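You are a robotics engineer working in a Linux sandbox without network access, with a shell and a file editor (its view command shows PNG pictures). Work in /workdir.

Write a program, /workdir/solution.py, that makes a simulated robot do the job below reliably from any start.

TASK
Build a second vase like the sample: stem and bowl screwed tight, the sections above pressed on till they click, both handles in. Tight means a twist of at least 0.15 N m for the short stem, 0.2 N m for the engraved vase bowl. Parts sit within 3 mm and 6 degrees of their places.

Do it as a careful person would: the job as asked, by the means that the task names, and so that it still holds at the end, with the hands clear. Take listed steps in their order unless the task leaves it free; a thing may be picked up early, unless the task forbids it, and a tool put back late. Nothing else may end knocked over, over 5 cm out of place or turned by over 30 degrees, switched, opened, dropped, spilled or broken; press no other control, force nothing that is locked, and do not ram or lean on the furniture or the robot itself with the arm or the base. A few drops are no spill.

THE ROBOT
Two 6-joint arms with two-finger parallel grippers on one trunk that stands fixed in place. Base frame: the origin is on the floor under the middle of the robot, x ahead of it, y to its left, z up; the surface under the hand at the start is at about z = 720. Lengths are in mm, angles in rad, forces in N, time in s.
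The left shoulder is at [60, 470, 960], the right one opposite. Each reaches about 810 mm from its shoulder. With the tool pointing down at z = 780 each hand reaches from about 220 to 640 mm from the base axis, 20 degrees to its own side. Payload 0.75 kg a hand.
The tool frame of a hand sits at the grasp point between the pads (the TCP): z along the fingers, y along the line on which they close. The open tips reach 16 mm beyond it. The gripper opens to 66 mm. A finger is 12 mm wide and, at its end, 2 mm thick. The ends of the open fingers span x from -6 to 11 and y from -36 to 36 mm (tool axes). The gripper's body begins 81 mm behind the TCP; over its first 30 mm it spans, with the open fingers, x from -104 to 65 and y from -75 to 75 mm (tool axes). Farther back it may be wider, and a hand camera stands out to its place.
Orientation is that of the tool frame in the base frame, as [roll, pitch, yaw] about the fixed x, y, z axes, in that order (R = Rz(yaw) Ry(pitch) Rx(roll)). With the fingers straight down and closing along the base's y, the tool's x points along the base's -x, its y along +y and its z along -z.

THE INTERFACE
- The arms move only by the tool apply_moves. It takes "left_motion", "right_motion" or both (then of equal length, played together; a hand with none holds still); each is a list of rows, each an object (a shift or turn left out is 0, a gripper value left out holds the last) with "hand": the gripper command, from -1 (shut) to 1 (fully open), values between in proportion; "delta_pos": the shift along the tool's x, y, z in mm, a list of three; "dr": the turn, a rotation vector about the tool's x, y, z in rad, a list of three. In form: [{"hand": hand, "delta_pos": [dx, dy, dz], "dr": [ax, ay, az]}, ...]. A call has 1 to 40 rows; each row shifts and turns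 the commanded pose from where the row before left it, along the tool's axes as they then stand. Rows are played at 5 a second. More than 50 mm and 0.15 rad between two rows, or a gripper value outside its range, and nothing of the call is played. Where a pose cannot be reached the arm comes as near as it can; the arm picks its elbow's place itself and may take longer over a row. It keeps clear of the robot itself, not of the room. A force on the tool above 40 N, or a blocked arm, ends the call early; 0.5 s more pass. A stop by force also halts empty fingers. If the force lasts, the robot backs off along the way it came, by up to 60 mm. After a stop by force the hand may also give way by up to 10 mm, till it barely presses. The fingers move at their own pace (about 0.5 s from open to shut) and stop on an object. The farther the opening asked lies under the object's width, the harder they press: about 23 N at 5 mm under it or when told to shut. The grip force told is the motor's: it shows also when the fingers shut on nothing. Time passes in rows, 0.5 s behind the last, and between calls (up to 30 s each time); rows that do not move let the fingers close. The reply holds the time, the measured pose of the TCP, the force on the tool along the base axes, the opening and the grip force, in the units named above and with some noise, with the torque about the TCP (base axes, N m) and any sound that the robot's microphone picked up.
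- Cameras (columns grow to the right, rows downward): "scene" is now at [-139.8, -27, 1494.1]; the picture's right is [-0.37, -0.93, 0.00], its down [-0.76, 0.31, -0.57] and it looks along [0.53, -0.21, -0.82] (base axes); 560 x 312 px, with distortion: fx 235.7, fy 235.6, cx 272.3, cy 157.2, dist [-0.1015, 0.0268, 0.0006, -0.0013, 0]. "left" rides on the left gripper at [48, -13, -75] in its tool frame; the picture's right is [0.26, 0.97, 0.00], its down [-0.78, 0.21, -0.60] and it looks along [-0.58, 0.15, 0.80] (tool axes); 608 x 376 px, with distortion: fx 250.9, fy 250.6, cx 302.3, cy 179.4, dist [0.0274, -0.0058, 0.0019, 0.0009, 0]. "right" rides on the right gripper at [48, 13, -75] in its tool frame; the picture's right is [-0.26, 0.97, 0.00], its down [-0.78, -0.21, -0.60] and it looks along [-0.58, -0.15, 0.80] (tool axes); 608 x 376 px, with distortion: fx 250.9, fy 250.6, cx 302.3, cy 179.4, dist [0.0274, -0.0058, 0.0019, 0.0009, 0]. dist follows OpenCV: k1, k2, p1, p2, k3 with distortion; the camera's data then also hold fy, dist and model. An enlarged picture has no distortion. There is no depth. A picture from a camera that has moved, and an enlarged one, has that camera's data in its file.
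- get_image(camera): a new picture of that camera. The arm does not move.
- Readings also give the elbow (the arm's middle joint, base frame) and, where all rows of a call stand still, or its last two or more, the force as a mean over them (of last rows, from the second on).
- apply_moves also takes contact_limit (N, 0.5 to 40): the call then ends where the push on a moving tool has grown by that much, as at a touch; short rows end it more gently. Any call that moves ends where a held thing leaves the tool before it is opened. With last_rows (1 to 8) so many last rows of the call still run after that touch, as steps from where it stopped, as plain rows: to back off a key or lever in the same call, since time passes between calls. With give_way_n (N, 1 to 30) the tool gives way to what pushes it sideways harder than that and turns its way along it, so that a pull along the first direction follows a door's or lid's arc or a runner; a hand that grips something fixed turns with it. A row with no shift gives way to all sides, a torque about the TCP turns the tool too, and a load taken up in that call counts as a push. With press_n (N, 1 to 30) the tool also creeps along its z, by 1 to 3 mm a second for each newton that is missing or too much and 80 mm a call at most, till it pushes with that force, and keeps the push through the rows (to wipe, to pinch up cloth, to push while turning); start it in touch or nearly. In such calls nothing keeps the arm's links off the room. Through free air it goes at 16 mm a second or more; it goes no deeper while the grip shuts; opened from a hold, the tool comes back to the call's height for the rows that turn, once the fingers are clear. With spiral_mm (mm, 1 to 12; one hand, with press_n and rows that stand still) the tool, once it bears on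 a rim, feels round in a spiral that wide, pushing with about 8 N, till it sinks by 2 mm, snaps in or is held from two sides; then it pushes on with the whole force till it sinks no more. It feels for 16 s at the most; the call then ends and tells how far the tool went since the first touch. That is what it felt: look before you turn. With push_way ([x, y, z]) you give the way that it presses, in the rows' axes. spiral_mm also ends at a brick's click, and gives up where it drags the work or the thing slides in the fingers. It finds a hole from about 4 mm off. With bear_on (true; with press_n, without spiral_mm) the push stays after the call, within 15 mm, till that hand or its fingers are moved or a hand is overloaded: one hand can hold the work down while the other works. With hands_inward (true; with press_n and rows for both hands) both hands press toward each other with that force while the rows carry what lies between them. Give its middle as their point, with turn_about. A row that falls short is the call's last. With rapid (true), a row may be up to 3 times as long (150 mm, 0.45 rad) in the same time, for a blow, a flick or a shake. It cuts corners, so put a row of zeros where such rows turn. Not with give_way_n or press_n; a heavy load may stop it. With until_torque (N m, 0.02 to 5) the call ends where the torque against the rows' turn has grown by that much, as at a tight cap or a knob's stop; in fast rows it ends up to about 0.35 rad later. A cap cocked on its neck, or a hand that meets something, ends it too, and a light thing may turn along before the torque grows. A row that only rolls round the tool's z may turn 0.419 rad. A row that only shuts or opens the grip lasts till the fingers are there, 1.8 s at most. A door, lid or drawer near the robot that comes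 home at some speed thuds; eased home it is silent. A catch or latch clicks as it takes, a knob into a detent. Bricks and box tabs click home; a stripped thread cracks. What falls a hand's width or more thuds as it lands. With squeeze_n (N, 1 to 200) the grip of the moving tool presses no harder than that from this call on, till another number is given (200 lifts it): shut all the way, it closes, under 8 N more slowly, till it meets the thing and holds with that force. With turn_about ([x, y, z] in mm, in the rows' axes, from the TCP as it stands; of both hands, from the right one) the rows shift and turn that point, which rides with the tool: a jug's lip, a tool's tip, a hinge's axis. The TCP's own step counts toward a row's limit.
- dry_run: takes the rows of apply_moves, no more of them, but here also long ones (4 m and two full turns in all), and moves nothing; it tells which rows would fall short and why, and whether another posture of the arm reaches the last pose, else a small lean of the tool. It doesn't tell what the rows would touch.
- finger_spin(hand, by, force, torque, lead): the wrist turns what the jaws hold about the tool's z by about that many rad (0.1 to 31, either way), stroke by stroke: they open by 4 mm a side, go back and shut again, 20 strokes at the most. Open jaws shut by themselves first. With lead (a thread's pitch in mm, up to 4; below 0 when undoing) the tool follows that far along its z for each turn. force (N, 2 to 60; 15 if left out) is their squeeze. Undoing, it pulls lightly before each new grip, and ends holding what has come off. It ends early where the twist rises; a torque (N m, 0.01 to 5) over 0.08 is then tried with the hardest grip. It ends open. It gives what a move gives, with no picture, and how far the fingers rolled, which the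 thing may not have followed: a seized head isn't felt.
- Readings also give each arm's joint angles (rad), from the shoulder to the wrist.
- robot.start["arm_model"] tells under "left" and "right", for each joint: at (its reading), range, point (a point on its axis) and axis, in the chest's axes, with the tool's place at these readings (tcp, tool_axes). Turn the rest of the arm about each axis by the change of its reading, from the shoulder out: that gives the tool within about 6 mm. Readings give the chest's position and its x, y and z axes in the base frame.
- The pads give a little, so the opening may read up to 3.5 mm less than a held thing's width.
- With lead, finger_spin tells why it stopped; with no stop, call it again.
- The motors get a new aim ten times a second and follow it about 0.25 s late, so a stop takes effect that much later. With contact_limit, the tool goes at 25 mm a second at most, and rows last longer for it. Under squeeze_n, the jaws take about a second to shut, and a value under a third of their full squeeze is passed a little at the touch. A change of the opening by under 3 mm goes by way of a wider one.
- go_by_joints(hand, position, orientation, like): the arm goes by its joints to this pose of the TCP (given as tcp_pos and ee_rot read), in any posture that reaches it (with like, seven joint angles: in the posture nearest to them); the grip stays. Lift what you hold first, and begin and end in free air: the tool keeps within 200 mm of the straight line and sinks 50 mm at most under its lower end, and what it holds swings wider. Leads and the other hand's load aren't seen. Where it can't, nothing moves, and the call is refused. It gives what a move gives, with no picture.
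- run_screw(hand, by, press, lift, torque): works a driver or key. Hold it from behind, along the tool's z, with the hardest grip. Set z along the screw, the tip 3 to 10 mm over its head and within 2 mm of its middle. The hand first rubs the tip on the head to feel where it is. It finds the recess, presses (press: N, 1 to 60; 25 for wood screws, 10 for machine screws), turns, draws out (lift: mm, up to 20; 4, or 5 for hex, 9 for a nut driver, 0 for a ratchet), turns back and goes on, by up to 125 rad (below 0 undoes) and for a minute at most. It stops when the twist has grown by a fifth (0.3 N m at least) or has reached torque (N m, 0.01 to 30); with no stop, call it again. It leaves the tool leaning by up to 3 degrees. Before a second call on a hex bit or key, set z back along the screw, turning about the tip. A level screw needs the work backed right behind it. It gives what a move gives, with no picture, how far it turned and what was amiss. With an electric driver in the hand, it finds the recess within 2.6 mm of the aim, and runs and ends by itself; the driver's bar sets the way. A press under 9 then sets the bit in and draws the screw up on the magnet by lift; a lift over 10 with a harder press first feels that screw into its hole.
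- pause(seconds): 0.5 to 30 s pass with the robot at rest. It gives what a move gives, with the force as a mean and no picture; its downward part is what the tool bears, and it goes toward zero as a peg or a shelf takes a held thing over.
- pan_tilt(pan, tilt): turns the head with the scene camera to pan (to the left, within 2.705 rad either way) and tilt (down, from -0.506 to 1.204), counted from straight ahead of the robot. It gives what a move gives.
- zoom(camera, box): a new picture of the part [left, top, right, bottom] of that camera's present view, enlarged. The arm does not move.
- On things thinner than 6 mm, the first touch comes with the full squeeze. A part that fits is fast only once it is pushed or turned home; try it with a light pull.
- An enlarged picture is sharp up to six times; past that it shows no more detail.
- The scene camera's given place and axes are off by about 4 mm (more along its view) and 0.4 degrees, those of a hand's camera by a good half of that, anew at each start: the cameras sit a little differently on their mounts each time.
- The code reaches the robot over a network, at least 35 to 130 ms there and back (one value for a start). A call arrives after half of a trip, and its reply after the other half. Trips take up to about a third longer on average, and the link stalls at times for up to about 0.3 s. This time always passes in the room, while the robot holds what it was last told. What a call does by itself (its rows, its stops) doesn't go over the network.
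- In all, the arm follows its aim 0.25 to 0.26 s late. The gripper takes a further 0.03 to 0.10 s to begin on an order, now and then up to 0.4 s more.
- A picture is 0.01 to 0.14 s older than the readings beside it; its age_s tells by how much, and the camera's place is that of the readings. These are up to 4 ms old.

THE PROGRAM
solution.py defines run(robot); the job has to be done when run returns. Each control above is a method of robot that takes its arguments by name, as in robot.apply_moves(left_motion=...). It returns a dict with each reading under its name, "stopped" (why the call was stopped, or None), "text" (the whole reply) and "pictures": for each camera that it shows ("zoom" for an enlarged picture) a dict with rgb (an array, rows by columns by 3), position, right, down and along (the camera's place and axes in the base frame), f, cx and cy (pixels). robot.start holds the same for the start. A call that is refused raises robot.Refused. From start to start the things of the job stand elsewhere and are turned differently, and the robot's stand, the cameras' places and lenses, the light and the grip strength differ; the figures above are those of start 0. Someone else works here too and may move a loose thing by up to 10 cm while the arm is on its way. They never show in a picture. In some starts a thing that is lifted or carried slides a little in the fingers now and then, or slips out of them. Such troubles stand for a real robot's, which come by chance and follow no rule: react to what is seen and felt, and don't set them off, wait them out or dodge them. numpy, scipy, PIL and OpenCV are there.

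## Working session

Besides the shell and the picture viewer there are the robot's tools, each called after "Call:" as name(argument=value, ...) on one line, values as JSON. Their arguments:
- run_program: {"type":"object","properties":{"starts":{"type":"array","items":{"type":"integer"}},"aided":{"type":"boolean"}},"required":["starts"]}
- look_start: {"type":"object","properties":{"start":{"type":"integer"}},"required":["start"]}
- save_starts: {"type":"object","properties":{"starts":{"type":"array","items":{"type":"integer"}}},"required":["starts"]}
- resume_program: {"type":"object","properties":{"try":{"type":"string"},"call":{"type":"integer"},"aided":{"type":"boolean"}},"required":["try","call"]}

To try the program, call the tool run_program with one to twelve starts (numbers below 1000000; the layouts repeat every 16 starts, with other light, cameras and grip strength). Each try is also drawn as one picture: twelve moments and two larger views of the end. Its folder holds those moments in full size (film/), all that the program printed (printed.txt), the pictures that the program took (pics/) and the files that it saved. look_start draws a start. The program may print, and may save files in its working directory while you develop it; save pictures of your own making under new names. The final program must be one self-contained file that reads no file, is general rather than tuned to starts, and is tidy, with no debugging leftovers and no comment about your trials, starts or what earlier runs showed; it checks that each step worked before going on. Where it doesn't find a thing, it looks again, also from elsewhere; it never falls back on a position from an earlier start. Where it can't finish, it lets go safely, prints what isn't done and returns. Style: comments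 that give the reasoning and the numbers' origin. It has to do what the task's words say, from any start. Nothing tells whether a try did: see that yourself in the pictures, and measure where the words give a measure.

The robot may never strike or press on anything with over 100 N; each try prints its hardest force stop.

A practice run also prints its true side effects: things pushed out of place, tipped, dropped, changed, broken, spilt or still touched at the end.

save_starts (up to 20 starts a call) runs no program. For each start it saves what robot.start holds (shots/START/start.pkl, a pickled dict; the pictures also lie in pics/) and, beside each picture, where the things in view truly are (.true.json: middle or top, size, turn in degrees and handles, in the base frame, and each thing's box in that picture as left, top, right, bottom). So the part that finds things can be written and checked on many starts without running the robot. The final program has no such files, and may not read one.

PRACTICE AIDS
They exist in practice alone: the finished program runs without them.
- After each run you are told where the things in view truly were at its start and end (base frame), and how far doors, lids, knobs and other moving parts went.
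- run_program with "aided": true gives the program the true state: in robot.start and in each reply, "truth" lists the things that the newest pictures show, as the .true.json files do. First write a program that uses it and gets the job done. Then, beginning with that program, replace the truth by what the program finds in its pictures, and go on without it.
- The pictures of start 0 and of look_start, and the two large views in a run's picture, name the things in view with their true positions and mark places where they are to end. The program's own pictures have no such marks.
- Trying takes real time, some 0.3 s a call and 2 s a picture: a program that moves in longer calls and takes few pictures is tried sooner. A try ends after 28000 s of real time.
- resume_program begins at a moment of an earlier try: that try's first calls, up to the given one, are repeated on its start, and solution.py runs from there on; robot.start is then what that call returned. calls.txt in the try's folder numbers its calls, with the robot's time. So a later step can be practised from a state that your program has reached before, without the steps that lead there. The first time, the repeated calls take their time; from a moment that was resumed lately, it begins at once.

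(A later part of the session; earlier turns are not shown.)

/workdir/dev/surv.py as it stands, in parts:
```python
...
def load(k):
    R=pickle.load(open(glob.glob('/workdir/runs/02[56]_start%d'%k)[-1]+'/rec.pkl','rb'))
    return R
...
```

```bash
cd /workdir; cat src/h_job.py; cat dev/wrap.py; ls dev
```

```text
# ---------------------------------------------------------------- the job

# A thread: its pitch, how far above the seat it catches, the fingertips' height on the part (just over a ledge that
# takes the push) and their gap there, the twist asked, and the push for the last stroke. Only the foot's friction on
# the table holds against the twist, with about 0.016 N m for each newton of push.
Thread = collections.namedtuple('Thread', 'pitch catch tips gap twist push')
THREADS = {'stem': Thread(1.25, 3.9, 23.0, 23.0, 0.15, 19), 'bowl': Thread(1.5, 4.6, 51.2, 52.0, 0.2, 26)}
STROKE = 5.4        # rad; the wrist rolls 3.05 either way


class Job(Planner):
    """The steps of the job. Each can be begun again after a trouble."""

    def __init__(self, robot):
        super().__init__(robot)
        self.site = None            # where the vase is to be built
        self.block_home = None      # where the handles' block stood, if it had to be moved

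    # -- taking things and standing them down

    def holder(self, name):
        return next((arm for arm in self.arms.values() if name in self.things and arm.held is self.things[name]), None)

    def take(self, name, grasp, piece=None):
        """Looks at a thing from just above, grips it and lifts it. A handle is that `piece` of the block."""
        arm, source = grasp.arm, name if piece is None else 'block'
        thing, place = self.things[source], np.eye(4) if piece is None else piece[1]
        poses = approach(name, thing.pose @ place @ grasp.tool)
        self.go(arm, poses[2], poses[:2], opening=GRIPS[name].opening)
        middle = apply(thing.pose @ place, PARTS[name].middle)
        if not self.confirm(source, [self.look(arm.hand, middle, PARTS[name].bound + 14)]):
            raise Trouble(f'the {source} is not where it was')
        grip, over, _ = approach(name, thing.pose @ place @ grasp.tool)
        arm.settle(over, (PAD, 0, TIP), 1.0)
        arm.lower(arm.tool[2, 3] - grip[2, 3], 10, steer=0.2)
        if piece is None:
            self.vacated += thing.posts()
            arm.close_on(thing, GRIPS[name].gap)
        else:
            arm.close_on(Thing([(HANDLE, np.eye(4))], thing.pose @ place), GRIPS[name].gap)
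            thing.pieces = [other for other in thing.pieces if other is not piece]
            self.things[name] = arm.held
            arm.rise(PEG + 6, 3)
        arm.rise(45)

    def regard(self, arm):
        """Finds anew how the load sits in the fingers, since it may have slid."""
        thing = arm.held
        view, mover = self.look(arm.hand, thing.middle, thing.shape.bound + 10), Mover(thing.middle, 3, 0.08)
        mover.advance(np.r_[drift(view, thing.bodies(), thing.bodies(), thing.middle, 6), 0, 0, 0])
        if share(fit([(view, None)], thing.bodies(mover), (4, 2.5, 1.5, 1))) > 0.5:
            arm.carry(mover.motion @ thing.pose)

    def release(self, arm):
        """Takes the load off the joints, opens the fingers and draws them back."""
        arm.press(0)
        arm.let_go(arm.gap + 20)
        arm.glide(arm.tool @ frame([0, 0, -52]))

    def put(self, name, goals):
        """Stands what a hand holds on the table, at the easiest of the goals."""
        arm, thing = self.holder(name), self.things[name]
        cost, goal = self.best_goal(name, arm, inverse(arm.hold), goals) if goals else (math.inf, None)
        if cost == math.inf:
            raise Trouble(f'there is no place for the {name}')
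        T = goal @ inverse(arm.hold)
        self.go(arm, shifted(T, UP * 45), [T])
        self.regard(arm)
        arm.glide(shifted(goal @ inverse(arm.hold), UP * 3), 6)
        arm.touch_down()
        self.release(arm)
        thing.stand(TABLE)

    def move(self, name, goals):
        """Moves a thing to one of the goals. False if neither arm can."""
        if self.holder(name) is None:
            grasp = self.plan(name, self.grasps(name, self.things[name].pose, self.posts(name)), goals)
            if grasp.arm is None:
                return False
            self.take(name, grasp)
        self.put(name, goals)
        return True

    def set_aside(self, name, reserved=()):
        return self.move(name, self.resting_places(name, reserved))

    def make_room(self, name):
        """If no hand gets at a part, sets aside the neighbour that is in the way."""
        if self.holder(name) is not None or self.easiest(name, self.posts(name)) < math.inf:
            return
        place = self.things[name].place
        loose = [other for other in ORDER[1:] if other in self.things and other != name]
        for other in sorted(loose, key=lambda other: norm(self.things[other].place - place))[:3]:
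            if self.easiest(name, self.posts(name, other)) < math.inf and self.set_aside(other, [(*place[:2], 75, TABLE + 50)]):
                return
        raise Trouble(f'no hand gets at the {name}')

    def prepare(self):
        """Brings the foot to the building site, and sets aside what the growing vase would hide from the hands."""
        if self.site is None or self.whim and self.holder('foot') is None:
            self.site = self.choose_site()
        for name in ORDER[1:]:
            if self.on_site(name, self.site) and self.holder('foot') is None:
                self.make_room(name)
                self.set_aside(name, self.tower(self.site, 'mouth'))
        if self.holder('foot') is not None or norm(self.site - self.vase.place) > 10:
            self.make_room('foot')
            if not self.move('foot', all_round(frame(self.site))):
                raise Trouble('the foot cannot be brought to its place')
        for count, name in enumerate(ORDER[2:], 2):
            posts, tower = self.posts(*ORDER[:count + 1]), self.tower(self.vase.place, name)
            if self.easiest(name, posts + tower) > self.easiest(name, posts) + 1.5:
                self.set_aside(name, tower)

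    def fetch(self, name):
        """Takes a section so that it can be put on the vase; by way of a resting place if it would be awkward."""
        for relay in (True, False):
            self.make_room(name)
            grasp = self.plan(name, self.grasps(name, self.things[name].pose, self.posts(name)), self.seats(name))
            if grasp.cost < AWKWARD or not (relay and self.set_aside(name)):
                break
        if grasp.arm is None:
            raise Trouble(f'no hand can bring the {name}')
        self.take(name, grasp)

    # -- putting parts on the vase

    def observe(self, arm, joint, first=False):
        """Fits the vase and the part at a joint to pictures from the working hand and, from the side, the other one.

        The part is the hand's load, or else the top section. Both come out as the working hand sees them, so the
        error of its readings drops out. `joint` is a point on the vase. Returns the part's pose.
        """
        vase, P = self.vase, apply(self.vase.pose, joint)
        own, side = self.look(arm.hand, P + 12 * UP, 46), self.look(arm.other.hand, P + 15 * UP, 55)
        axis = apply(vase.pose, UP * joint[2])
        vase.pose = upright(vase.pose, axis)
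        load = [] if arm.held is None else arm.held.bodies()
        hand, others = [Body(fingers(arm.gap), arm.tool)] + load, self.scenery('foot')
        side.pose = shifted(side.pose, -drift(side, hand if first else hand + vase.bodies(), hand + vase.bodies() + others, P, 14))
        for view, reach in ((side, 10), (own, 7), (side, 4)) * first:
            vase.pose = shifted(vase.pose, drift(view, vase.bodies(), vase.bodies() + hand + others, P, reach))
        below = Mover(axis, 3 if first or not load else 0.7, (0.008, 0.008, 0.1 if first else 0.02))
        bodies = vase.bodies(below)
        part = load[0] if load else max(bodies, key=lambda body: body.pose[2, 3])
        part.mover = Mover(apply(arm.tool, [PAD, 0, 10]), 2, 0.04) if load else Mover(part.pose[:3, 3], 3, (0.01, 0.01, 0.1))
        scene = bodies + hand + others
        counts = fit([(own, None), (side, Mover(P, 3, 0.008))], scene, (3.5, 2.5, 1.5, 1, 0.7, 0.5))
        if min(share(counts[:len(bodies)]), share(counts[scene.index(part)])) < 0.5:
            raise Trouble('the pictures do not show the vase and its part where they should be')
        vase.pose = below.motion @ vase.pose
        if load:
            arm.carry(part.mover.motion @ part.pose)
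        return part.mover.motion @ part.pose

    def come_over(self, arm, T, then, joint):
        """Takes the hand to the pose T near the vase, and the other one to where it sees a joint and is not in the way."""
        self.go(arm, T, then)
        if not self.watch(arm.other, apply(self.vase.pose, joint) + 15 * UP, arm.reach([T, *then])):
            raise Trouble(f'the {arm.other.hand} camera gets no view of the vase')

    def insert(self, arm, goal, depth, rest, outward=0.0):
        """Lowers the hand's load to `rest` mm over its goal (a pose on the vase). It engages from `depth` mm up."""
        joint = goal[:3, 3] + UP * depth / 2

        def over(height, out=0.0):
            return self.vase.pose @ goal @ frame([out, 0, height]) @ inverse(arm.hold)

        def error():
            return apply(inverse(self.vase.pose @ goal), arm.held.place)

        self.come_over(arm, over(depth + 22, outward), [over(depth + 12), over(0)], joint)
        self.regard(arm)
        arm.glide(over(depth + 12), 6)
        self.observe(arm, joint, first=True)
        within = 0.45 if outward else 0.7       # a peg has 0.45 mm of play a side; chamfers lead a section in from 1.2 mm
        for _ in range(5):
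            arm.settle(over(depth + 2.2), arm.hold[:3, 3], 0.8 * within)
            self.observe(arm, joint)
            if norm(error()[:2]) < within and error()[2] > depth + 0.3:
                self.heard = ''
                return arm.lower(error()[2] - rest, 6)
        raise Trouble('the part does not come to rest over its place')

    def attach(self, arm, name, goal, highest):
        """Checks that the load has come down on its goal, and leaves it there as a piece of the vase."""
        self.observe(arm, goal[:3, 3])
        found = inverse(self.vase.pose @ goal) @ arm.held.pose
        if found[2, 3] > highest or norm(swing(found[:3, 2], UP)) > 0.1:
            raise Trouble(f'the {name} stands {found[2, 3]:.1f} mm over its seat')
        turn = heading(found[:3, 0]) * (name != 'handle')
        self.vase.pieces.append((self.things.pop(name).shape, goal @ frame(UP * found[2, 3] * (name in THREADS), rot(UP * turn))))
        self.release(arm)

    def add(self, name):
        """Puts a section on the vase: the bead lies loose, threads are set on their first turn, the rest is clicked home."""
        if self.piece(name) is not None:
            return
        if self.holder(name) is None:
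            self.fetch(name)
        arm = self.holder(name)
        goal = inverse(self.vase.pose) @ self.best_goal(name, arm, inverse(arm.hold), self.seats(name))[1]
        depth = max(place[2, 3] + shape.height for shape, place in self.vase.pieces) - SEATS[name]
        if name == 'bead' or name in THREADS:
            rest = THREADS[name].catch if name in THREADS else 0.0
            self.insert(arm, goal, depth, rest - 0.5)
            return self.attach(arm, name, goal, rest + 1.5)
        self.insert(arm, goal, depth, 1.5)
        for force in range(6, 24, 3):       # they snap in at 9 to 12 N; one step more closes the joint
            clicked = 'snap' in self.heard
            arm.press(force)
            if clicked:
                break
        self.attach(arm, name, goal, 2.0 if 'snap' in self.heard else 0.4)

    def grip_top(self, name, tips, gap, roll):
        """Grips the top section from above with the left hand, the wrist rolled to an angle. Returns the section's pose."""
        arm, joint, pose = self.left, UP * SEATS[name], self.vase.pose @ self.piece(name)

        def over(height, turn=roll):
            P = apply(pose, UP * (tips + height))
            return facing(P, heading(P - arm.chain.shoulder), 0, turn) @ frame([-PAD, 0, -TIP])

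        first = norm(arm.tool[:3, 3] - over(10)[:3, 3]) > 15
        if first:
            arm.let_go(gap + 20)
            self.come_over(arm, over(30), [over(0, roll * part) for part in (1, 0.5, 0, -0.5, -1)], joint)
            arm.glide(over(16))
        else:
            arm.roll(roll - rotvec(over(0, 0)[:3, :3].T @ arm.tool[:3, :3])[2])
        pose = self.observe(arm, joint, first)
        arm.settle(over(7), (PAD, 0, TIP), 0.8)
        arm.lower(arm.tool[2, 3] - over(0)[2, 3], 8)
        height = apply(inverse(self.vase.pose), pose[:3, 3])[2] - SEATS[name]
        self.vase.pose = shifted(self.vase.pose, pose[:3, 3] - apply(self.vase.pose, joint + UP * height))
        arm.close_on(self.vase, gap)
        return height

    def leave_top(self, level):
        """Lets go of the vase, which stands on the table at a level, and lifts the fingers off the top section's grip."""
        self.left.press(0)
        self.left.let_go(self.left.gap + 20)
        self.vase.stand(level)
        self.left.rise(10)

    def screw(self, name):
        """Screws a section down, stroke by stroke, till the wrist feels the twist that the task asks."""
        arm, thread, idle = self.left, THREADS[name], []
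        for stroke in range(9):
            height = self.grip_top(name, thread.tips, thread.gap, -STROKE / 2)
            level, last, twists = self.vase.place[2], stroke >= 3, []        # both threads run for just over three turns
            # The wrist's own friction and the running thread show in the reading too.
            enough = 1.15 * thread.twist + np.clip(np.median(idle or [0.1]), 0.06, 0.14)
            arm.press(thread.push + 3 * min(stroke - 3, 3) if last else 12, 4)
            count = 6 if last else 3
            while len(twists) < count and not (len(twists) > 1 and last and min(twists[-2:]) > enough - 0.02
                                               and np.mean(twists[-2:]) > enough):
                arm.orbit(STROKE / count, thread.pitch * STROKE / count / (2 * math.pi))
                twists.append(arm.torque[2])
            idle += twists * (not last)
            tight = last and np.mean(twists[-2:]) > enough
            self.leave_top(level)
            height = np.clip(height, 0, thread.catch) - thread.pitch * STROKE / (2 * math.pi)
            self.piece(name)[2, 3] = SEATS[name] + (0 if tight else max(height, 0))
            if tight and height < 1.0:
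                return arm.rise(30)
        raise Trouble(f'the {name} does not get tight')

    def turn_vase(self, angle):
        """Turns the vase by its mouth; clockwise, so that the foot's friction tightens the threads."""
        grip = GRIPS['mouth']
        self.grip_top('mouth', grip.height - grip.depth, grip.gap, -angle / 2)
        level = self.vase.place[2]
        self.left.orbit(angle)
        self.leave_top(level)
        self.left.rise(20)

    def add_handle(self, count):
        """Stands a handle in a free socket, which is first turned toward the right arm."""
< truncated lines 282-290 >
...ain.shoulder - self.vase.place)
            return (angle + 0.3) % (2 * math.pi) - 0.3

        socket = min(sockets, key=to_turn)
        if to_turn(socket) > 0.3:
            self.turn_vase(min(to_turn(socket), STROKE))
        if self.holder('handle') is None:
            self.fetch_handle([(0.0, self.vase.pose @ socket)])
        self.insert(arm, socket, PEG, 0.3, outward=45)
        self.attach(arm, 'handle', socket, 2.0)

    def fetch_handle(self, goals):
        """Draws the handle that is easiest to get at from the block, which is moved first if the hand has no room."""
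        for may_move in (True, False):
            block, choices = self.things['block'], []
            for piece in block.pieces[1:]:
                rest = Thing([other for other in block.pieces if other is not piece], block.pose)
                grasps = self.grasps('handle', block.pose @ piece[1], self.posts('block') + rest.posts())
                choices.append((self.plan('handle', grasps, goals), piece))
            grasp, piece = min(choices, key=lambda choice: choice[0].cost)
            if grasp.arm is not None:
                return self.take('handle', grasp, piece)
            self.block_home = block.pose if self.block_home is None else self.block_home
            if not (may_move and self.set_aside('block')):
                break
        raise Trouble('the hand gets at no handle')

    def return_block(self):
        home = self.block_home
        if home is not None:
            goals = [(math.hypot(x, y) / 5, shifted(home, [x, y, 0])) for x in range(-16, 17, 8) for y in range(-16, 17, 8)]
            if not self.move('block', goals):
                raise Trouble('the block cannot be put back')
            self.block_home = None

    def inspect(self):
        """With the hands clear, checks from the head that every piece of the vase shows in its place."""
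        for arm in self.arms.values():
            self.park(arm)
        vase = self.vase
        view = self.look('scene', vase.place + UP * 145, 150)
        if not self.confirm('foot', [view]):
            raise Trouble('the vase is not where it was built')

    # -- troubles

    def recover(self):
        """Frees the hands from what they were at, and looks at the whole table again."""
        for arm in self.arms.values():
            standing = arm.held is not None and arm.held.place[2] < TABLE + 6
            if standing or arm.held is None and arm.gap < OPEN - 2:
                thing = arm.held
                arm.let_go(arm.gap + 20)
                if standing:
                    thing.stand(TABLE)
            if arm.room(arm.q, self.posts()) < 20:
                arm.glide(arm.tool @ frame([0, 0, -55]) if arm.held is None else shifted(arm.tool, UP * 30))
        self.review()

    def persist(self, step, *arguments):
        """Does a step; after a trouble it looks again and tries anew, each time a little differently."""
        for attempt in range(6):
            self.whim = 0.3 * max(attempt - 1, 0)
            try:
                if attempt:
                    self.recover()
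                return step(*arguments)
            except (Trouble, self.robot.Refused) as trouble:
                print(f'Trouble: {trouble}')
        raise Trouble('it fails again and again')

    def give_up(self):
        """Stands down what the hands still hold and takes them out of the way."""
        for name in list(self.things):
            with contextlib.suppress(Trouble, self.robot.Refused):
                if self.holder(name) is not None:
                    self.set_aside(name)
        for arm in self.arms.values():
            with contextlib.suppress(Trouble, self.robot.Refused):
                self.park(arm)

    def steps(self):
        steps = [('find the kit', self.survey), ('prepare the site', self.prepare)]
        for name in ORDER[1:]:
            steps += [(f'put on the {name}', self.add, name)] + [(f'screw the {name} tight', self.screw, name)] * (name in THREADS)
        return steps + [('put in the first handle', self.add_handle, 1), ('put in the second handle', self.add_handle, 2),
                        ('put the block back', self.return_block), ('check the vase', self.inspect)]


def run(robot):
    job = Job(robot)
    steps = job.steps()
    for k, (_, *step) in enumerate(steps):
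        try:
            job.persist(*step)
        except Trouble:
            job.give_up()
            print('Not done: ' + '; '.join(what for what, *_ in steps[k:]))
            return
    print('The vase is built.')


# ================================================================ development wrapper
import pickle, io, base64, zlib, sys, time, traceback
np.set_printoptions(precision=2, suppress=True, linewidth=200)
NAMES={'vase foot':'foot','black foot bead':'bead','short stem':'stem','engraved vase bowl':'bowl','copper band':'band','lugged shoulder':'shoulder','copper collar':'collar','black neck':'neck','round knop':'knop','fluted mouth':'mouth','handle block':'block','sample vase':'sample','sample sign':'sign'}
STD = ('time_s', 'left_', 'right_', 'chest', 'head pan')
LOG, STATE, OUT, CUR = [], None, '.', [None]
class REPLIES:
    def append(x):
        if OUT == '.':
            with open('replay.stream', 'ab') as f: pickle.dump(x, f)
def log(*a):
    j = CUR[0]; LOG.append('%4d %4.0f ' % (j.ncalls, j.now) + ' '.join(str(x) for x in a))
def extra(r): return ' | '.join(l for l in r['text'].split('\n') if not l.startswith(STD) and 'joints allow' not in l)
def _registry(robot):
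    reg = {'robot': robot}
    reg.update({'class ' + k: v for k, v in globals().items() if isinstance(v, type) and v.__module__ == Arm.__module__})
    reg.update({'shape ' + k: v for k, v in SHAPES.items()})
    reg.update({'const ' + k: v for k, v in globals().items() if isinstance(v, Shape)})
    return reg
def freeze(job):
    ids = {id(v): k for k, v in _registry(job.robot).items()}
    class P(pickle.Pickler):
        def persistent_id(s, o):
            if isinstance(o, np.ndarray) and o.size > 100000: return 'blank %s' % ' '.join(map(str, o.shape))
            return ids.get(id(o))
    f = io.BytesIO(); P(f).dump(job)
    return base64.b64encode(zlib.compress(f.getvalue())).decode()
def thaw(robot, state):
    reg = _registry(robot)
    class U(pickle.Unpickler):
        def persistent_load(s, k): return np.zeros([int(x) for x in k.split()[1:]], np.float32) if k.startswith('blank') else reg[k]
    return U(io.BytesIO(zlib.decompress(base64.b64decode(state)))).load()
def overlay(view, bodies, text):
    im = np.ascontiguousarray(np.clip(view.rgb, 0, 255).astype(np.uint8)[:, :, ::-1])
    for b in bodies:
        if b.drawn:
            o = Outline(view, b, bodies, 7)
            for p, k in zip(o.uv, o.rim): cv2.circle(im, tuple(int(x) for x in p * 16), 14, (0, 255, 0) if k else (255, 0, 255), -1, cv2.LINE_AA, 4)
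    if view.pose[2, 1] > 0: im = np.ascontiguousarray(im[::-1, ::-1])
    cv2.putText(im, text, (3, 14), 0, 0.5, (0, 255, 255), 1)
    return im
_fit = fit
def fit(views, bodies, reaches):
    counts = _fit(views, bodies, reaches); who = sys._getframe(1).f_code.co_name; j = CUR[0]
    if who == 'pin_down': who = sys._getframe(2).f_code.co_name
    if j is not None and who != 'candidates':
        j.counts = counts; j.fitted = (views, bodies)
        if OUT != '.':
            for view, _ in views[:2]:
                name = '%04d_%s' % (getattr(view, 'index', 0), who)
                cv2.imwrite('%s/%s.jpg' % (OUT, name), overlay(view, bodies, name + ' %.2f' % share(counts)))
    return counts
_pin_down = pin_down
def pin_down(view, thing, others):
    match = _pin_down(view, thing, others); CUR[0] and setattr(CUR[0], 'match', match)
    return match
class DArm(Arm):
    def settle(s, T, point=(0, 0, 0), within=0.6):
        n = s.cell.ncalls; Arm.settle(s, T, point, within); e = apply(T, point) - apply(s.tool, point)
        log('      settle', s.cell.ncalls - n, 'calls', e, np.degrees(difference(T, s.tool)[3:]).round(1))
    def lower(s, by, stride, **k):
        T = s.tool
        try: Arm.lower(s, by, stride, **k)
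        finally: log('      lower %.1f' % by, s.tool[:3, 3] - T[:3, 3] + UP * by, 'F', s.force)
    def close_on(s, thing, width):
        try: Arm.close_on(s, thing, width)
        finally: log('      close gap', s.gap, 'of', width, 'hold', s.hold[:3, 3] if s.held else None)
    def press(s, force, rows=2):
        z = s.tool[:3, 3]; Arm.press(s, force, rows)
        if force: log('      press', force, s.tool[:3, 3] - z, 'F', s.force)
    def orbit(s, angle, sink=0.):
        z = s.tool[:3, 3]; Arm.orbit(s, angle, sink); log('      orbit %.1f' % angle, s.tool[:3, 3] - z, 'F', s.force, 'tz', s.torque[2], 'gap', s.gap)
    def touch_down(s):
        z = s.tool[:3, 3]; Arm.touch_down(s); log('      touch', s.tool[:3, 3] - z, 'F', s.force)
    def learn(s):
        Arm.learn(s); res = [difference(seen, s.tool_at(q) @ s.mount) for q, seen, _ in s.sightings]
        log('   learn', s.hand, len(res), 'offs', np.degrees(s.offsets).round(1), 'base', s.base.round(1), 'res', np.array([norm(r[:3]) for r in res]).round(1))
class DJob(Job):
    def __init__(s, robot):
        s.ncalls, s.now, s.true, s.step = 0, 0., {}, 0; CUR[0] = s; s.note(robot.start.get('truth'))
        Job.__init__(s, robot)
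        for arm in s.arms.values(): arm.__class__ = DArm
    def __getstate__(s): return {k: v for k, v in s.__dict__.items() if k not in ('fitted',)}
    def note(s, truth):
        for t in truth or []: s.true[NAMES.get(t['name'], t['name'])] = t
    def call(s, name, **kw):
        s.ncalls += 1
        try: r = Job.call(s, name, **kw)
        except s.robot.Refused as e:
            REPLIES.append((s.ncalls, name, str(e))); log('#', name, 'REFUSED', e); raise
        s.note(r.get('truth')); s.now = r.get('time_s', s.now)
        if OUT == '.':
            REPLIES.append((s.ncalls, name, {**r, 'pictures': {k: {**p, 'rgb': cv2.imencode('.png', np.asarray(p['rgb']), [cv2.IMWRITE_PNG_COMPRESSION, 1])[1]} for k, p in r.get('pictures', {}).items() if name in ('zoom', 'get_image')}}))
        if 'left_tcp_pos' in r and extra(r): log('#', name, extra(r)[:300])
        return r
    def look(s, camera, at=None, span=30.):
        v = Job.look(s, camera, at, span); v.index = s.ncalls
        return v
    def err(s, name):
        t = s.true.get(name)
        return (s.things[name].place[:2] - t['centre'][:2]).round(1) if t and name in s.things else ''
    def confirm(s, name, views):
        P = s.things[name].place; ok = Job.confirm(s, name, views)
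        log('   confirm', name, ok, 'match %.2f' % s.match, 'moved', (s.things[name].place - P).round(1) if ok else '', 'err', s.err(name)); return ok
    def seek(s, views):
        before = set(s.missing); ok = Job.seek(s, views)
        if before: log('   seek found', [(n, s.things[n].place[:2].round().tolist()) for n in before - set(s.missing)], 'missing', list(s.missing))
        return ok
    def survey(s):
        Job.survey(s); log('   errors', ' '.join('%s %s' % (n, s.err(n)) for n in s.things), 'head', difference(s.head_error @ s.lenses['scene'].pose, s.lenses['scene'].pose)[:3])
    def choose_site(s):
        site = Job.choose_site(s); log('   site', site, 'from', s.vase.place); return site
    def take(s, name, grasp, piece=None):
        log('  take', name, grasp.arm.hand, 'lean %.2f cost %.1f' % (-math.asin(grasp.tool[2, 0]), grasp.cost)); Job.take(s, name, grasp, piece)
    def put(s, name, goals):
        Job.put(s, name, goals); log('  put', name, s.things[name].place)
    def regard(s, arm):
        H = arm.hold; Job.regard(s, arm); d = difference(arm.hold, H); log('      regard %.2f' % share(s.counts), d[:3], np.degrees(d[3:]).round(1))
    def watch(s, arm, P, busy):
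        q = arm.q; ok = Job.watch(s, arm, P, busy); eye = apply(arm.tool, arm.mount[:3, 3])
        log('   watch', arm.hand, ok, 'moved' if norm(q - arm.q) > 0.02 else 'stays', 'far %.0f slope %.2f' % (norm(eye - P), unit(eye - P)[2])); return ok
    def observe(s, arm, joint, first=False):
        V, H, n = s.vase.pose, arm.hold, len(s.vase.pieces); pose = None
        try: pose = Job.observe(s, arm, joint, first)
        finally:
            c = s.counts; side = s.fitted[0][-1][0]; d = (side.pose @ inverse(arm.other.tool @ arm.other.mount)); P = apply(V, joint)
            txt = 'vase %d:%.2f' % (c[:n, 0].sum(), share(c[:n])) + ' top %d:%.2f' % (c[n - 1, 0], share(c[n - 1])) + ' fing %.2f' % share(c[n])
            if arm.held is not None: txt += ' part %d:%.2f slid %s' % (c[n + 1, 0], share(c[n + 1]), (arm.hold - H)[:3, 3].round(1))
            txt += ' vase %s cam %s' % ((apply(s.vase.pose, joint) - P).round(1), (apply(d, P) - P).round(1))
            if pose is not None:
                rel = inverse(s.vase.pose) @ pose; lat = s.vase.pose[:3, :3] @ ((rel[:3, 3] - joint) * [1, 1, 0])
                txt += ' rel %s z %.1f tilt %.1f' % (lat[:2], rel[2, 3], math.degrees(norm(swing(rel[:3, 2], UP))))
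            log('    observe', 'first' * first, txt)
        return pose
    def recover(s):
        log(' RECOVER')
        try: Job.recover(s)
        finally:
            for n in s.missing: log('   truth of missing', n, {k: v for k, v in s.true.get(n, {}).items() if k != 'box'})
    def persist(s, step, *args):
        def logged(*a):
            try: return step(*a)
            except (Trouble, s.robot.Refused) as t:
                log(' TROUBLE', t, ' < '.join(f.name for f in traceback.extract_tb(t.__traceback__)[::-1][:6])); print(s.ncalls, step.__name__, args, end=' '); raise
        Job.persist(s, logged, *args)
def run(robot):
    t0 = time.time(); job = CUR[0] = DJob(robot) if STATE is None else thaw(robot, STATE); states = {}
    start = {k: v for k, v in robot.start.items()}
    try:
        steps = job.steps()
        for k in range(job.step, min(len(steps), LAST)):
            job.step = k; states[k] = (job.ncalls, freeze(job)); log('STEP', k, steps[k][0], 'real %.0f' % (time.time() - t0))
            try: job.persist(*steps[k][1:])
            except Trouble:
                job.give_up(); print('Not done: ' + '; '.join(what for what, *_ in steps[k:])); return
        job.step = k + 1; states[k + 1] = (job.ncalls, freeze(job))
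        print('The vase is built.' if LAST >= len(steps) else 'stopped')
    except Exception:
        print(traceback.format_exc()[-900:])
    finally:
        log('END real %.0f cpu %.0f' % (time.time() - t0, time.process_time())); print(LOG[-1])
        open(OUT + '/log.txt', 'w').write('\n'.join(LOG) + '\n')
        if OUT == '.': pickle.dump(dict(start=start, states=states), open('replay.pkl', 'wb'))
LAST = 99
_all.py
_state.py
base.py
build.sh
dry.py
fitprof.py
kin.py
layouts.py
lib.py
mont.py
off.py
old
pfit.py
profiles.py
rect.py
replay.py
resume.sh
show.py
src_old
surv.py
t19.py
t20.py
t21.py
t22.py
t23.py
t24.py
wrap.py
```

```bash
cd /workdir; grep -n "def add_handle" -A 22 src/h_job.py; cat dev/replay.py dev/resume.sh dev/build.sh dev/t24.py dev/dry.py; ls /tmp/ovs /tmp/joints_*; cat /tmp/a24*.txt; ps aux | grep t24 | head
```

```text
280:    def add_handle(self, count):
281-        """Stands a handle in a free socket, which is first turned toward the right arm."""
282-        placed = [place for shape, place in self.vase.pieces if shape is HANDLE]
283-        if len(placed) == count:
284-            return
285-        arm = self.right
286-        sockets = [self.piece('shoulder') @ socket for socket in SOCKETS]
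287-        sockets = [socket for socket in sockets if all(norm((socket - place)[:3, 3]) > 20 for place in placed)]
288-
289-        def to_turn(socket):
290-            angle = heading((self.vase.pose @ socket)[:3, 0]) - heading(arm.chain.shoulder - self.vase.place)
291-            return (angle + 0.3) % (2 * math.pi) - 0.3
292-
293-        socket = min(sockets, key=to_turn)
294-        if to_turn(socket) > 0.3:
295-            self.turn_vase(min(to_turn(socket), STROKE))
296-        if self.holder('handle') is None:
297-            self.fetch_handle([(0.0, self.vase.pose @ socket)])
298-        self.insert(arm, socket, PEG, 0.3, outward=45)
299-        self.attach(arm, 'handle', socket, 2.0)
300-
301-    def fetch_handle(self, goals):
302-        """Draws the handle that is easiest to get at from the block, which is moved first if the hand has no room."""
# replay.py RUN FIRST [LAST] [own]: replays steps offline against the recorded replies; overlays go to /tmp/ov
import sys,glob,pickle,os,shutil
os.environ['OMP_NUM_THREADS']=os.environ['OPENBLAS_NUM_THREADS']='1'
folder=glob.glob('/workdir/runs/%s'%(sys.argv[1].rstrip('/') if 'start' in sys.argv[1] else sys.argv[1]+'*'))[0]
src=open(folder+'/solution.py').read() if 'own' in sys.argv else ''.join(open(f).read() for f in sorted(glob.glob('/workdir/src/[a-z]_*.py'))+['/workdir/dev/wrap.py'])
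open('/tmp/_replay%s.py' % os.environ.get('OV','')[-1:] + '','w').write(src); exec(compile(src,'/tmp/_replay%s.py' % os.environ.get('OV','')[-1:] + '','exec'))
D=pickle.load(open(folder+'/replay.pkl','rb'))
if 'replies' not in D:
    D['replies']=[]
    with open(folder+'/replay.stream','rb') as f:
        while f.peek(1): D['replies'].append(pickle.load(f))
class Diverged(BaseException): pass
class Fake:
    class Refused(Exception): pass
    def __init__(s,n): s.start=D['start']; s.queue=[r for r in D['replies'] if r[0]>n]
    def __getattr__(s,name):
        def f(**kw):
            if not s.queue or s.queue[0][1]!=name: raise Diverged(name,s.queue[0][:2] if s.queue else None)
            _,_,r=s.queue.pop(0)
            if isinstance(r,str): raise s.Refused(r)
            return {**r,'pictures':{k:{**p,'rgb':cv2.imdecode(p['rgb'],1)} for k,p in r['pictures'].items()}}
        return f
def go():
    global STATE,LAST,OUT
    first=int(sys.argv[2]); n,STATE=D['states'][first]; LAST=int(sys.argv[3]) if len(sys.argv)>3 and sys.argv[3].isdigit() else first+1
    OUT=os.environ.get('OV','/tmp/ov'); shutil.rmtree(OUT,ignore_errors=True); os.makedirs(OUT)
    try: run(Fake(n))
    except Diverged as e: print('diverged',e)
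if __name__=='__main__': go()
#!/bin/bash
# resume.sh RUN STEP [LAST]: builds solution.py to go on from that step of that run, and tells the call
cd /workdir; python3 - "$@" <<'P'
import pickle,sys,glob
run=glob.glob('runs/%s*'%sys.argv[1])[0]; n,state=pickle.load(open(run+'/replay.pkl','rb'))['states'][int(sys.argv[2])]
open('dev/_state.py','w').write('STATE = %r\nLAST = %s\n'%(state,sys.argv[3] if len(sys.argv)>3 else 99)); print(run,'call',n)
P
dev/build.sh dev/wrap.py dev/_state.py
#!/bin/bash
# build.sh [extra files]: concatenates the sources and the given files into solution.py
cd /workdir; cat src/[a-z]_*.py "$@" > solution.py; python3 -m py_compile solution.py && wc -l solution.py
# t24.py RUN: dumps per-call joint data of a whole run to /tmp/joints_RUN.pkl
import sys; name=sys.argv[1]; sys.argv=['x',name,'0','99','own']
exec(open('/workdir/dev/replay.py').read().split("if __name__")[0])
_play=Arm.play; DATA=[]
def play(s,poses,opening=None,**o):
    T,C,q,a=s.tool,s.command,s.q,s.aim
    aims=[]; g=a
    for P in poses[-6:] if len(poses)<=6 else []:
        g=s.chain.solve(P[None],[g])[0]; aims.append(g)
    try: _play(s,poses,opening,**o)
    finally:
        f=sys._getframe(1); who=[]
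        while f and len(who)<4: who.append(f.f_code.co_name); f=f.f_back
        J=s.chain.jacobian(s.q)[1]
        DATA.append(dict(n=s.cell.ncalls,hand=s.hand,rows=len(poses),q0=q,a0=a,q=s.q,a=s.aim,aims=aims,tau=J.T@np.r_[s.force,1000*s.torque]/1000,J=J,who=who,held=s.held is not None,fr=s.friction.copy()))
Arm.play=play
go(); pickle.dump(DATA,open('/tmp/joints_%s.pkl'%name.strip('/'),'wb'))
# dry.py K...: runs the whole job on a layout with an ideal robot and ideal eyes
import os
os.environ['OMP_NUM_THREADS']=os.environ['OPENBLAS_NUM_THREADS']='1'
from off import *
import traceback
class IArm(Arm):
    def play(s,poses,opening=None,**o):
        c=s.cell; c.rows+=len(poses); c.calls+=1
        for T in poses:
            s.command=T; q=s.chain.solve(T[None],[s.aim])[0]
            if np.isnan(q).any() or (q<s.chain.range[:,0]).any() or (q>s.chain.range[:,1]).any(): raise Trouble('short')
            s.aim=q
        s.q=s.aim.copy()
        if opening is not None: s.gap=opening
        if s.held is not None: s.held.pose=s.tool@s.hold
    def note_friction(s,*a): pass
    def close_on(s,thing,width): s.gap=s.width=width; s.held=thing; s.carry(thing.pose)
    def press(s,force,rows=2): s.cell.heard='snap'; s.torque=vec(0,0,0.08+0.3*(force>15))
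    def touch_down(s): s.shift(-UP*3)
class IJob(Job):
    def survey(s):
        s.rows=s.calls=0; s.line=[]
        for a in s.arms.values(): a.__class__=IArm; a.friction=np.zeros((6,2)); a.aim=a.q.copy(); a.command=a.chain.pose(a.q)
    def look(s,*a): return None
    def confirm(s,*a): return True
    def regard(s,arm): pass
    def review(s):
        for a in s.arms.values(): s.park(a)
    def inspect(s): s.review()
    def observe(s,arm,joint,first=False):
        return arm.held.pose if arm.held is not None else max(s.vase.bodies(),key=lambda b:b.pose[2,3]).pose
    def take(s,name,g,piece=None):
        s.line.append('%s:%s%.2f/%.1f'%(name,g.arm.hand[0],lean(g.tool),g.cost) if g.cost>0.9 or g.arm is s.right or name=='foot' else name[:3]); Job.take(s,name,g,piece)
    def put(s,name,goals): Job.put(s,name,goals); s.line.append('>%s'%s.things[name].place[:2].round().astype(int))
    def watch(s,arm,P,busy):
        q=arm.q; ok=Job.watch(s,arm,P,busy); eye=apply(arm.tool,arm.mount[:3,3])
        if norm(q-arm.q)>0.02 and (norm(eye-P)>310 or unit(eye-P)[2]>0.35): s.line.append('(w%.0f,%.2f)'%(norm(eye-P),unit(eye-P)[2]))
        return ok
    def turn_vase(s,a): s.line.append('turn%.1f'%a); Job.turn_vase(s,a)
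def dry(k,jitter=None):
    c=offline(k,IJob); t=time.time()
    if jitter: jitter(c)
    for what,step,*args in c.steps():
        def logged(*a):
            try: return step(*a)
            except Trouble as e: c.line.append('!![%s: %s %s]'%(what,e,'<'.join(f.name for f in traceback.extract_tb(e.__traceback__)[::-1][:3]))); raise
        try:
            with contextlib.redirect_stdout(None): c.persist(logged,*args)
        except Trouble: c.line.append('FAILED'); break
    print(k,' '.join(c.line),'| %.0fs cpu, %d calls %d rows'%(time.time()-t,c.calls,c.rows),flush=True); return c
if __name__=='__main__':
    for k in map(int,sys.argv[1:]): dry(k)
/tmp/joints_028_start0.pkl
/tmp/joints_028_start5.pkl

/tmp/ovs:
4
6
agent     6803  0.0  0.0   4320  2700 ?        S    01:47   0:00 grep t24
```

```bash
cd /workdir; python3 - <<'E'
import json
t=json.load(open('shots/3/pics/000_scene.true.json')) if __import__('os').path.exists('shots/3/pics/000_scene.true.json') else None
import glob
print(glob.glob('shots/3/*'), glob.glob('shots/3/pics/*'))
for x in (t if isinstance(t,list) else t.get('things',t)): print(x)
E
cat dev/layouts.py | head -40; ls pics
```

```text
['shots/3/start.pkl', 'shots/3/pics'] ['shots/3/pics/000_scene.png', 'shots/3/pics/000_left.json', 'shots/3/pics/000_left.png', 'shots/3/pics/000_scene.json', 'shots/3/pics/000_scene.true.json', 'shots/3/pics/000_right.true.json', 'shots/3/pics/000_right.png', 'shots/3/pics/000_left.true.json', 'shots/3/pics/000_right.json']
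{'name': 'vase foot', 'centre': [514.0, 129.0, 741.0], 'size': [66.0, 66.0, 43.0], 'yaw': -98.0, 'tilt': 0, 'foot_top_z': [720.0, 763.0], 'box': [308, 114, 328, 131]}
{'name': 'black foot bead', 'centre': [309.0, 87.0, 725.0], 'size': [37.0, 37.0, 10.0], 'yaw': -171.0, 'tilt': 0, 'foot_top_z': [720.0, 730.0], 'box': [305, 169, 317, 180]}
{'name': 'scroll handle', 'centre': [357.0, -76.0, 773.0], 'size': [36.0, 10.0, 82.0], 'yaw': -113.0, 'tilt': 1, 'foot_top_z': [732.0, 814.0], 'box': [365, 162, 379, 176]}
{'name': 'scroll handle', 'centre': [306.0, -54.0, 773.0], 'size': [36.0, 10.0, 82.0], 'yaw': -113.0, 'tilt': 1, 'foot_top_z': [732.0, 814.0], 'box': [353, 173, 367, 188]}
{'name': 'short stem', 'centre': [265.0, 186.0, 740.0], 'size': [28.0, 28.0, 40.0], 'yaw': -132.0, 'tilt': 0, 'foot_top_z': [720.0, 760.0], 'box': [270, 167, 281, 179]}
{'name': 'engraved vase bowl', 'centre': [326.0, -204.0, 748.0], 'size': [58.0, 58.0, 56.0], 'yaw': -176.0, 'tilt': 0, 'foot_top_z': [720.0, 776.0], 'box': [401, 186, 422, 206]}
{'name': 'copper band', 'centre': [424.0, 104.0, 731.0], 'size': [60.0, 60.0, 22.0], 'yaw': -172.0, 'tilt': 0, 'foot_top_z': [720.0, 742.0], 'box': [308, 135, 327, 153]}
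{'name': 'lugged shoulder', 'centre': [387.0, 238.0, 745.0], 'size': [76.0, 58.0, 50.0], 'yaw': 10.0, 'tilt': 0, 'foot_top_z': [720.0, 770.0], 'box': [266, 127, 284, 148]}
{'name': 'copper collar', 'centre': [516.0, 311.0, 730.0], 'size': [32.0, 32.0, 21.0], 'yaw': 99.0, 'tilt': 0, 'foot_top_z': [720.0, 741.0], 'box': [265, 102, 274, 111]}
{'name': 'black neck', 'centre': [512.0, 57.0, 741.0], 'size': [26.0, 26.0, 43.0], 'yaw': -65.0, 'tilt': 0, 'foot_top_z': [720.0, 763.0], 'box': [334, 120, 343, 133]}
{'name': 'round knop', 'centre': [437.0, 35.0, 734.0], 'size': [31.0, 31.0, 29.0], 'yaw': -18.0, 'tilt': 0, 'foot_top_z': [720.0, 749.0], 'box': [334, 142, 344, 152]}
{'name': 'fluted mouth', 'centre': [357.0, 367.0, 743.0], 'size': [55.0, 55.0, 45.0], 'yaw': -163.0, 'tilt': 0, 'foot_top_z': [720.0, 765.0], 'box': [226, 121, 243, 138]}
{'name': 'handle block', 'centre': [334.0, -59.0, 732.0], 'size': [100.0, 50.0, 24.0], 'yaw': -23.0, 'tilt': 0, 'foot_top_z': [720.0, 744.0], 'box': [343, 165, 377, 200]}
{'name': 'sample vase', 'centre': [505.0, -165.0, 864.0], 'size': [111.0, 66.0, 288.0], 'yaw': -90.0, 'tilt': 0, 'foot_top_z': [720.0, 1008.0], 'box': [391, 82, 450, 161]}
{'name': 'spanner', 'centre': [620.0, 250.0, 725.0], 'size': [215.0, 39.0, 11.0], 'yaw': -85.0, 'tilt': 1, 'foot_top_z': [718.0, 732.0], 'handles': [[619.0, 249.0, 725.0]], 'box': [268, 84, 323, 103]}
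{'name': 'sample sign', 'centre': [425.0, -185.0, 733.0], 'size': [74.0, 36.0, 27.0], 'yaw': -90.0, 'tilt': 0, 'foot_top_z': [720.0, 747.0], 'box': [392, 161, 420, 182]}
from lib import *
def layout(k):
    out={}; 
    for f in sorted(glob.glob('/workdir/shots/%d/pics/*.true.json'%k)):
        d=json.load(open(f)); d=d if isinstance(d,list) else d.get('things',d)
        for t in d:
            n=NAMES.get(t['name'],t['name'])
            if n=='scroll handle': continue
            out[n]=t
    return out
if __name__=='__main__':
    Z=[]
    for k in range(16):
        L=layout(k); im=np.full((330,460,3),255,np.uint8); s=0.4
        P=lambda x,y:(int((600-y)*s),int((820-x)*s))
        for y in (470,-470):
            cv2.circle(im,P(60,y),4,(0,0,0),-1); cv2.circle(im,P(60,y),int(590*s),(200,200,200),1)
        for n,t in L.items():
            c=t['centre']
            if n in SHAPES:
                cv2.circle(im,P(*c[:2]),int(SHAPES[n].radius*s),(0,0,255) if n=='foot' else (0,120,0),1); cv2.putText(im,n[:3],P(*c[:2]),0,0.3,(0,0,0),1)
            elif 'size' in t:
                a=math.radians(t['yaw']); u=np.array([math.cos(a),math.sin(a)]); w=np.array([-u[1],u[0]])
                pts=[P(*(np.array(c[:2])+i*u*t['size'][0]/2+j*w*t['size'][1]/2)) for i,j in ((1,1),(1,-1),(-1,-1),(-1,1))]
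                cv2.polylines(im,[np.array(pts)],True,(200,0,0),1)
        cv2.putText(im,'%d missing %s'%(k,[n for n in ORDER if n not in L]),(3,12),0,0.4,(0,0,0),1); cv2.rectangle(im,(0,0),(459,329),(0,0,0)); Z.append(im)
        sv=np.array(L['sample vase']['centre'][:2]) if 'sample vase' in L else None
        rel=np.array([np.array(L[n]['centre'][:2])-sv for n in ORDER if n in L])
        print(k,'sample',sv,'rel x',rel[:,0].min(),rel[:,0].max(),'y',rel[:,1].min(),rel[:,1].max(),'foot',np.array(L['foot']['centre'][:2])-sv,'block',np.array(L['handle block']['centre'][:2])-sv,L['handle block']['yaw'],'far',[(n,int(math.hypot(L[n]['centre'][0]-60,L[n]['centre'][1]-470))) for n in ORDER if n in L and math.hypot(L[n]['centre'][0]-60,L[n]['centre'][1]-470)>585])
    mont(Z,'/workdir/pics/m.png',4)
m.png
m2.png
s22.png
```

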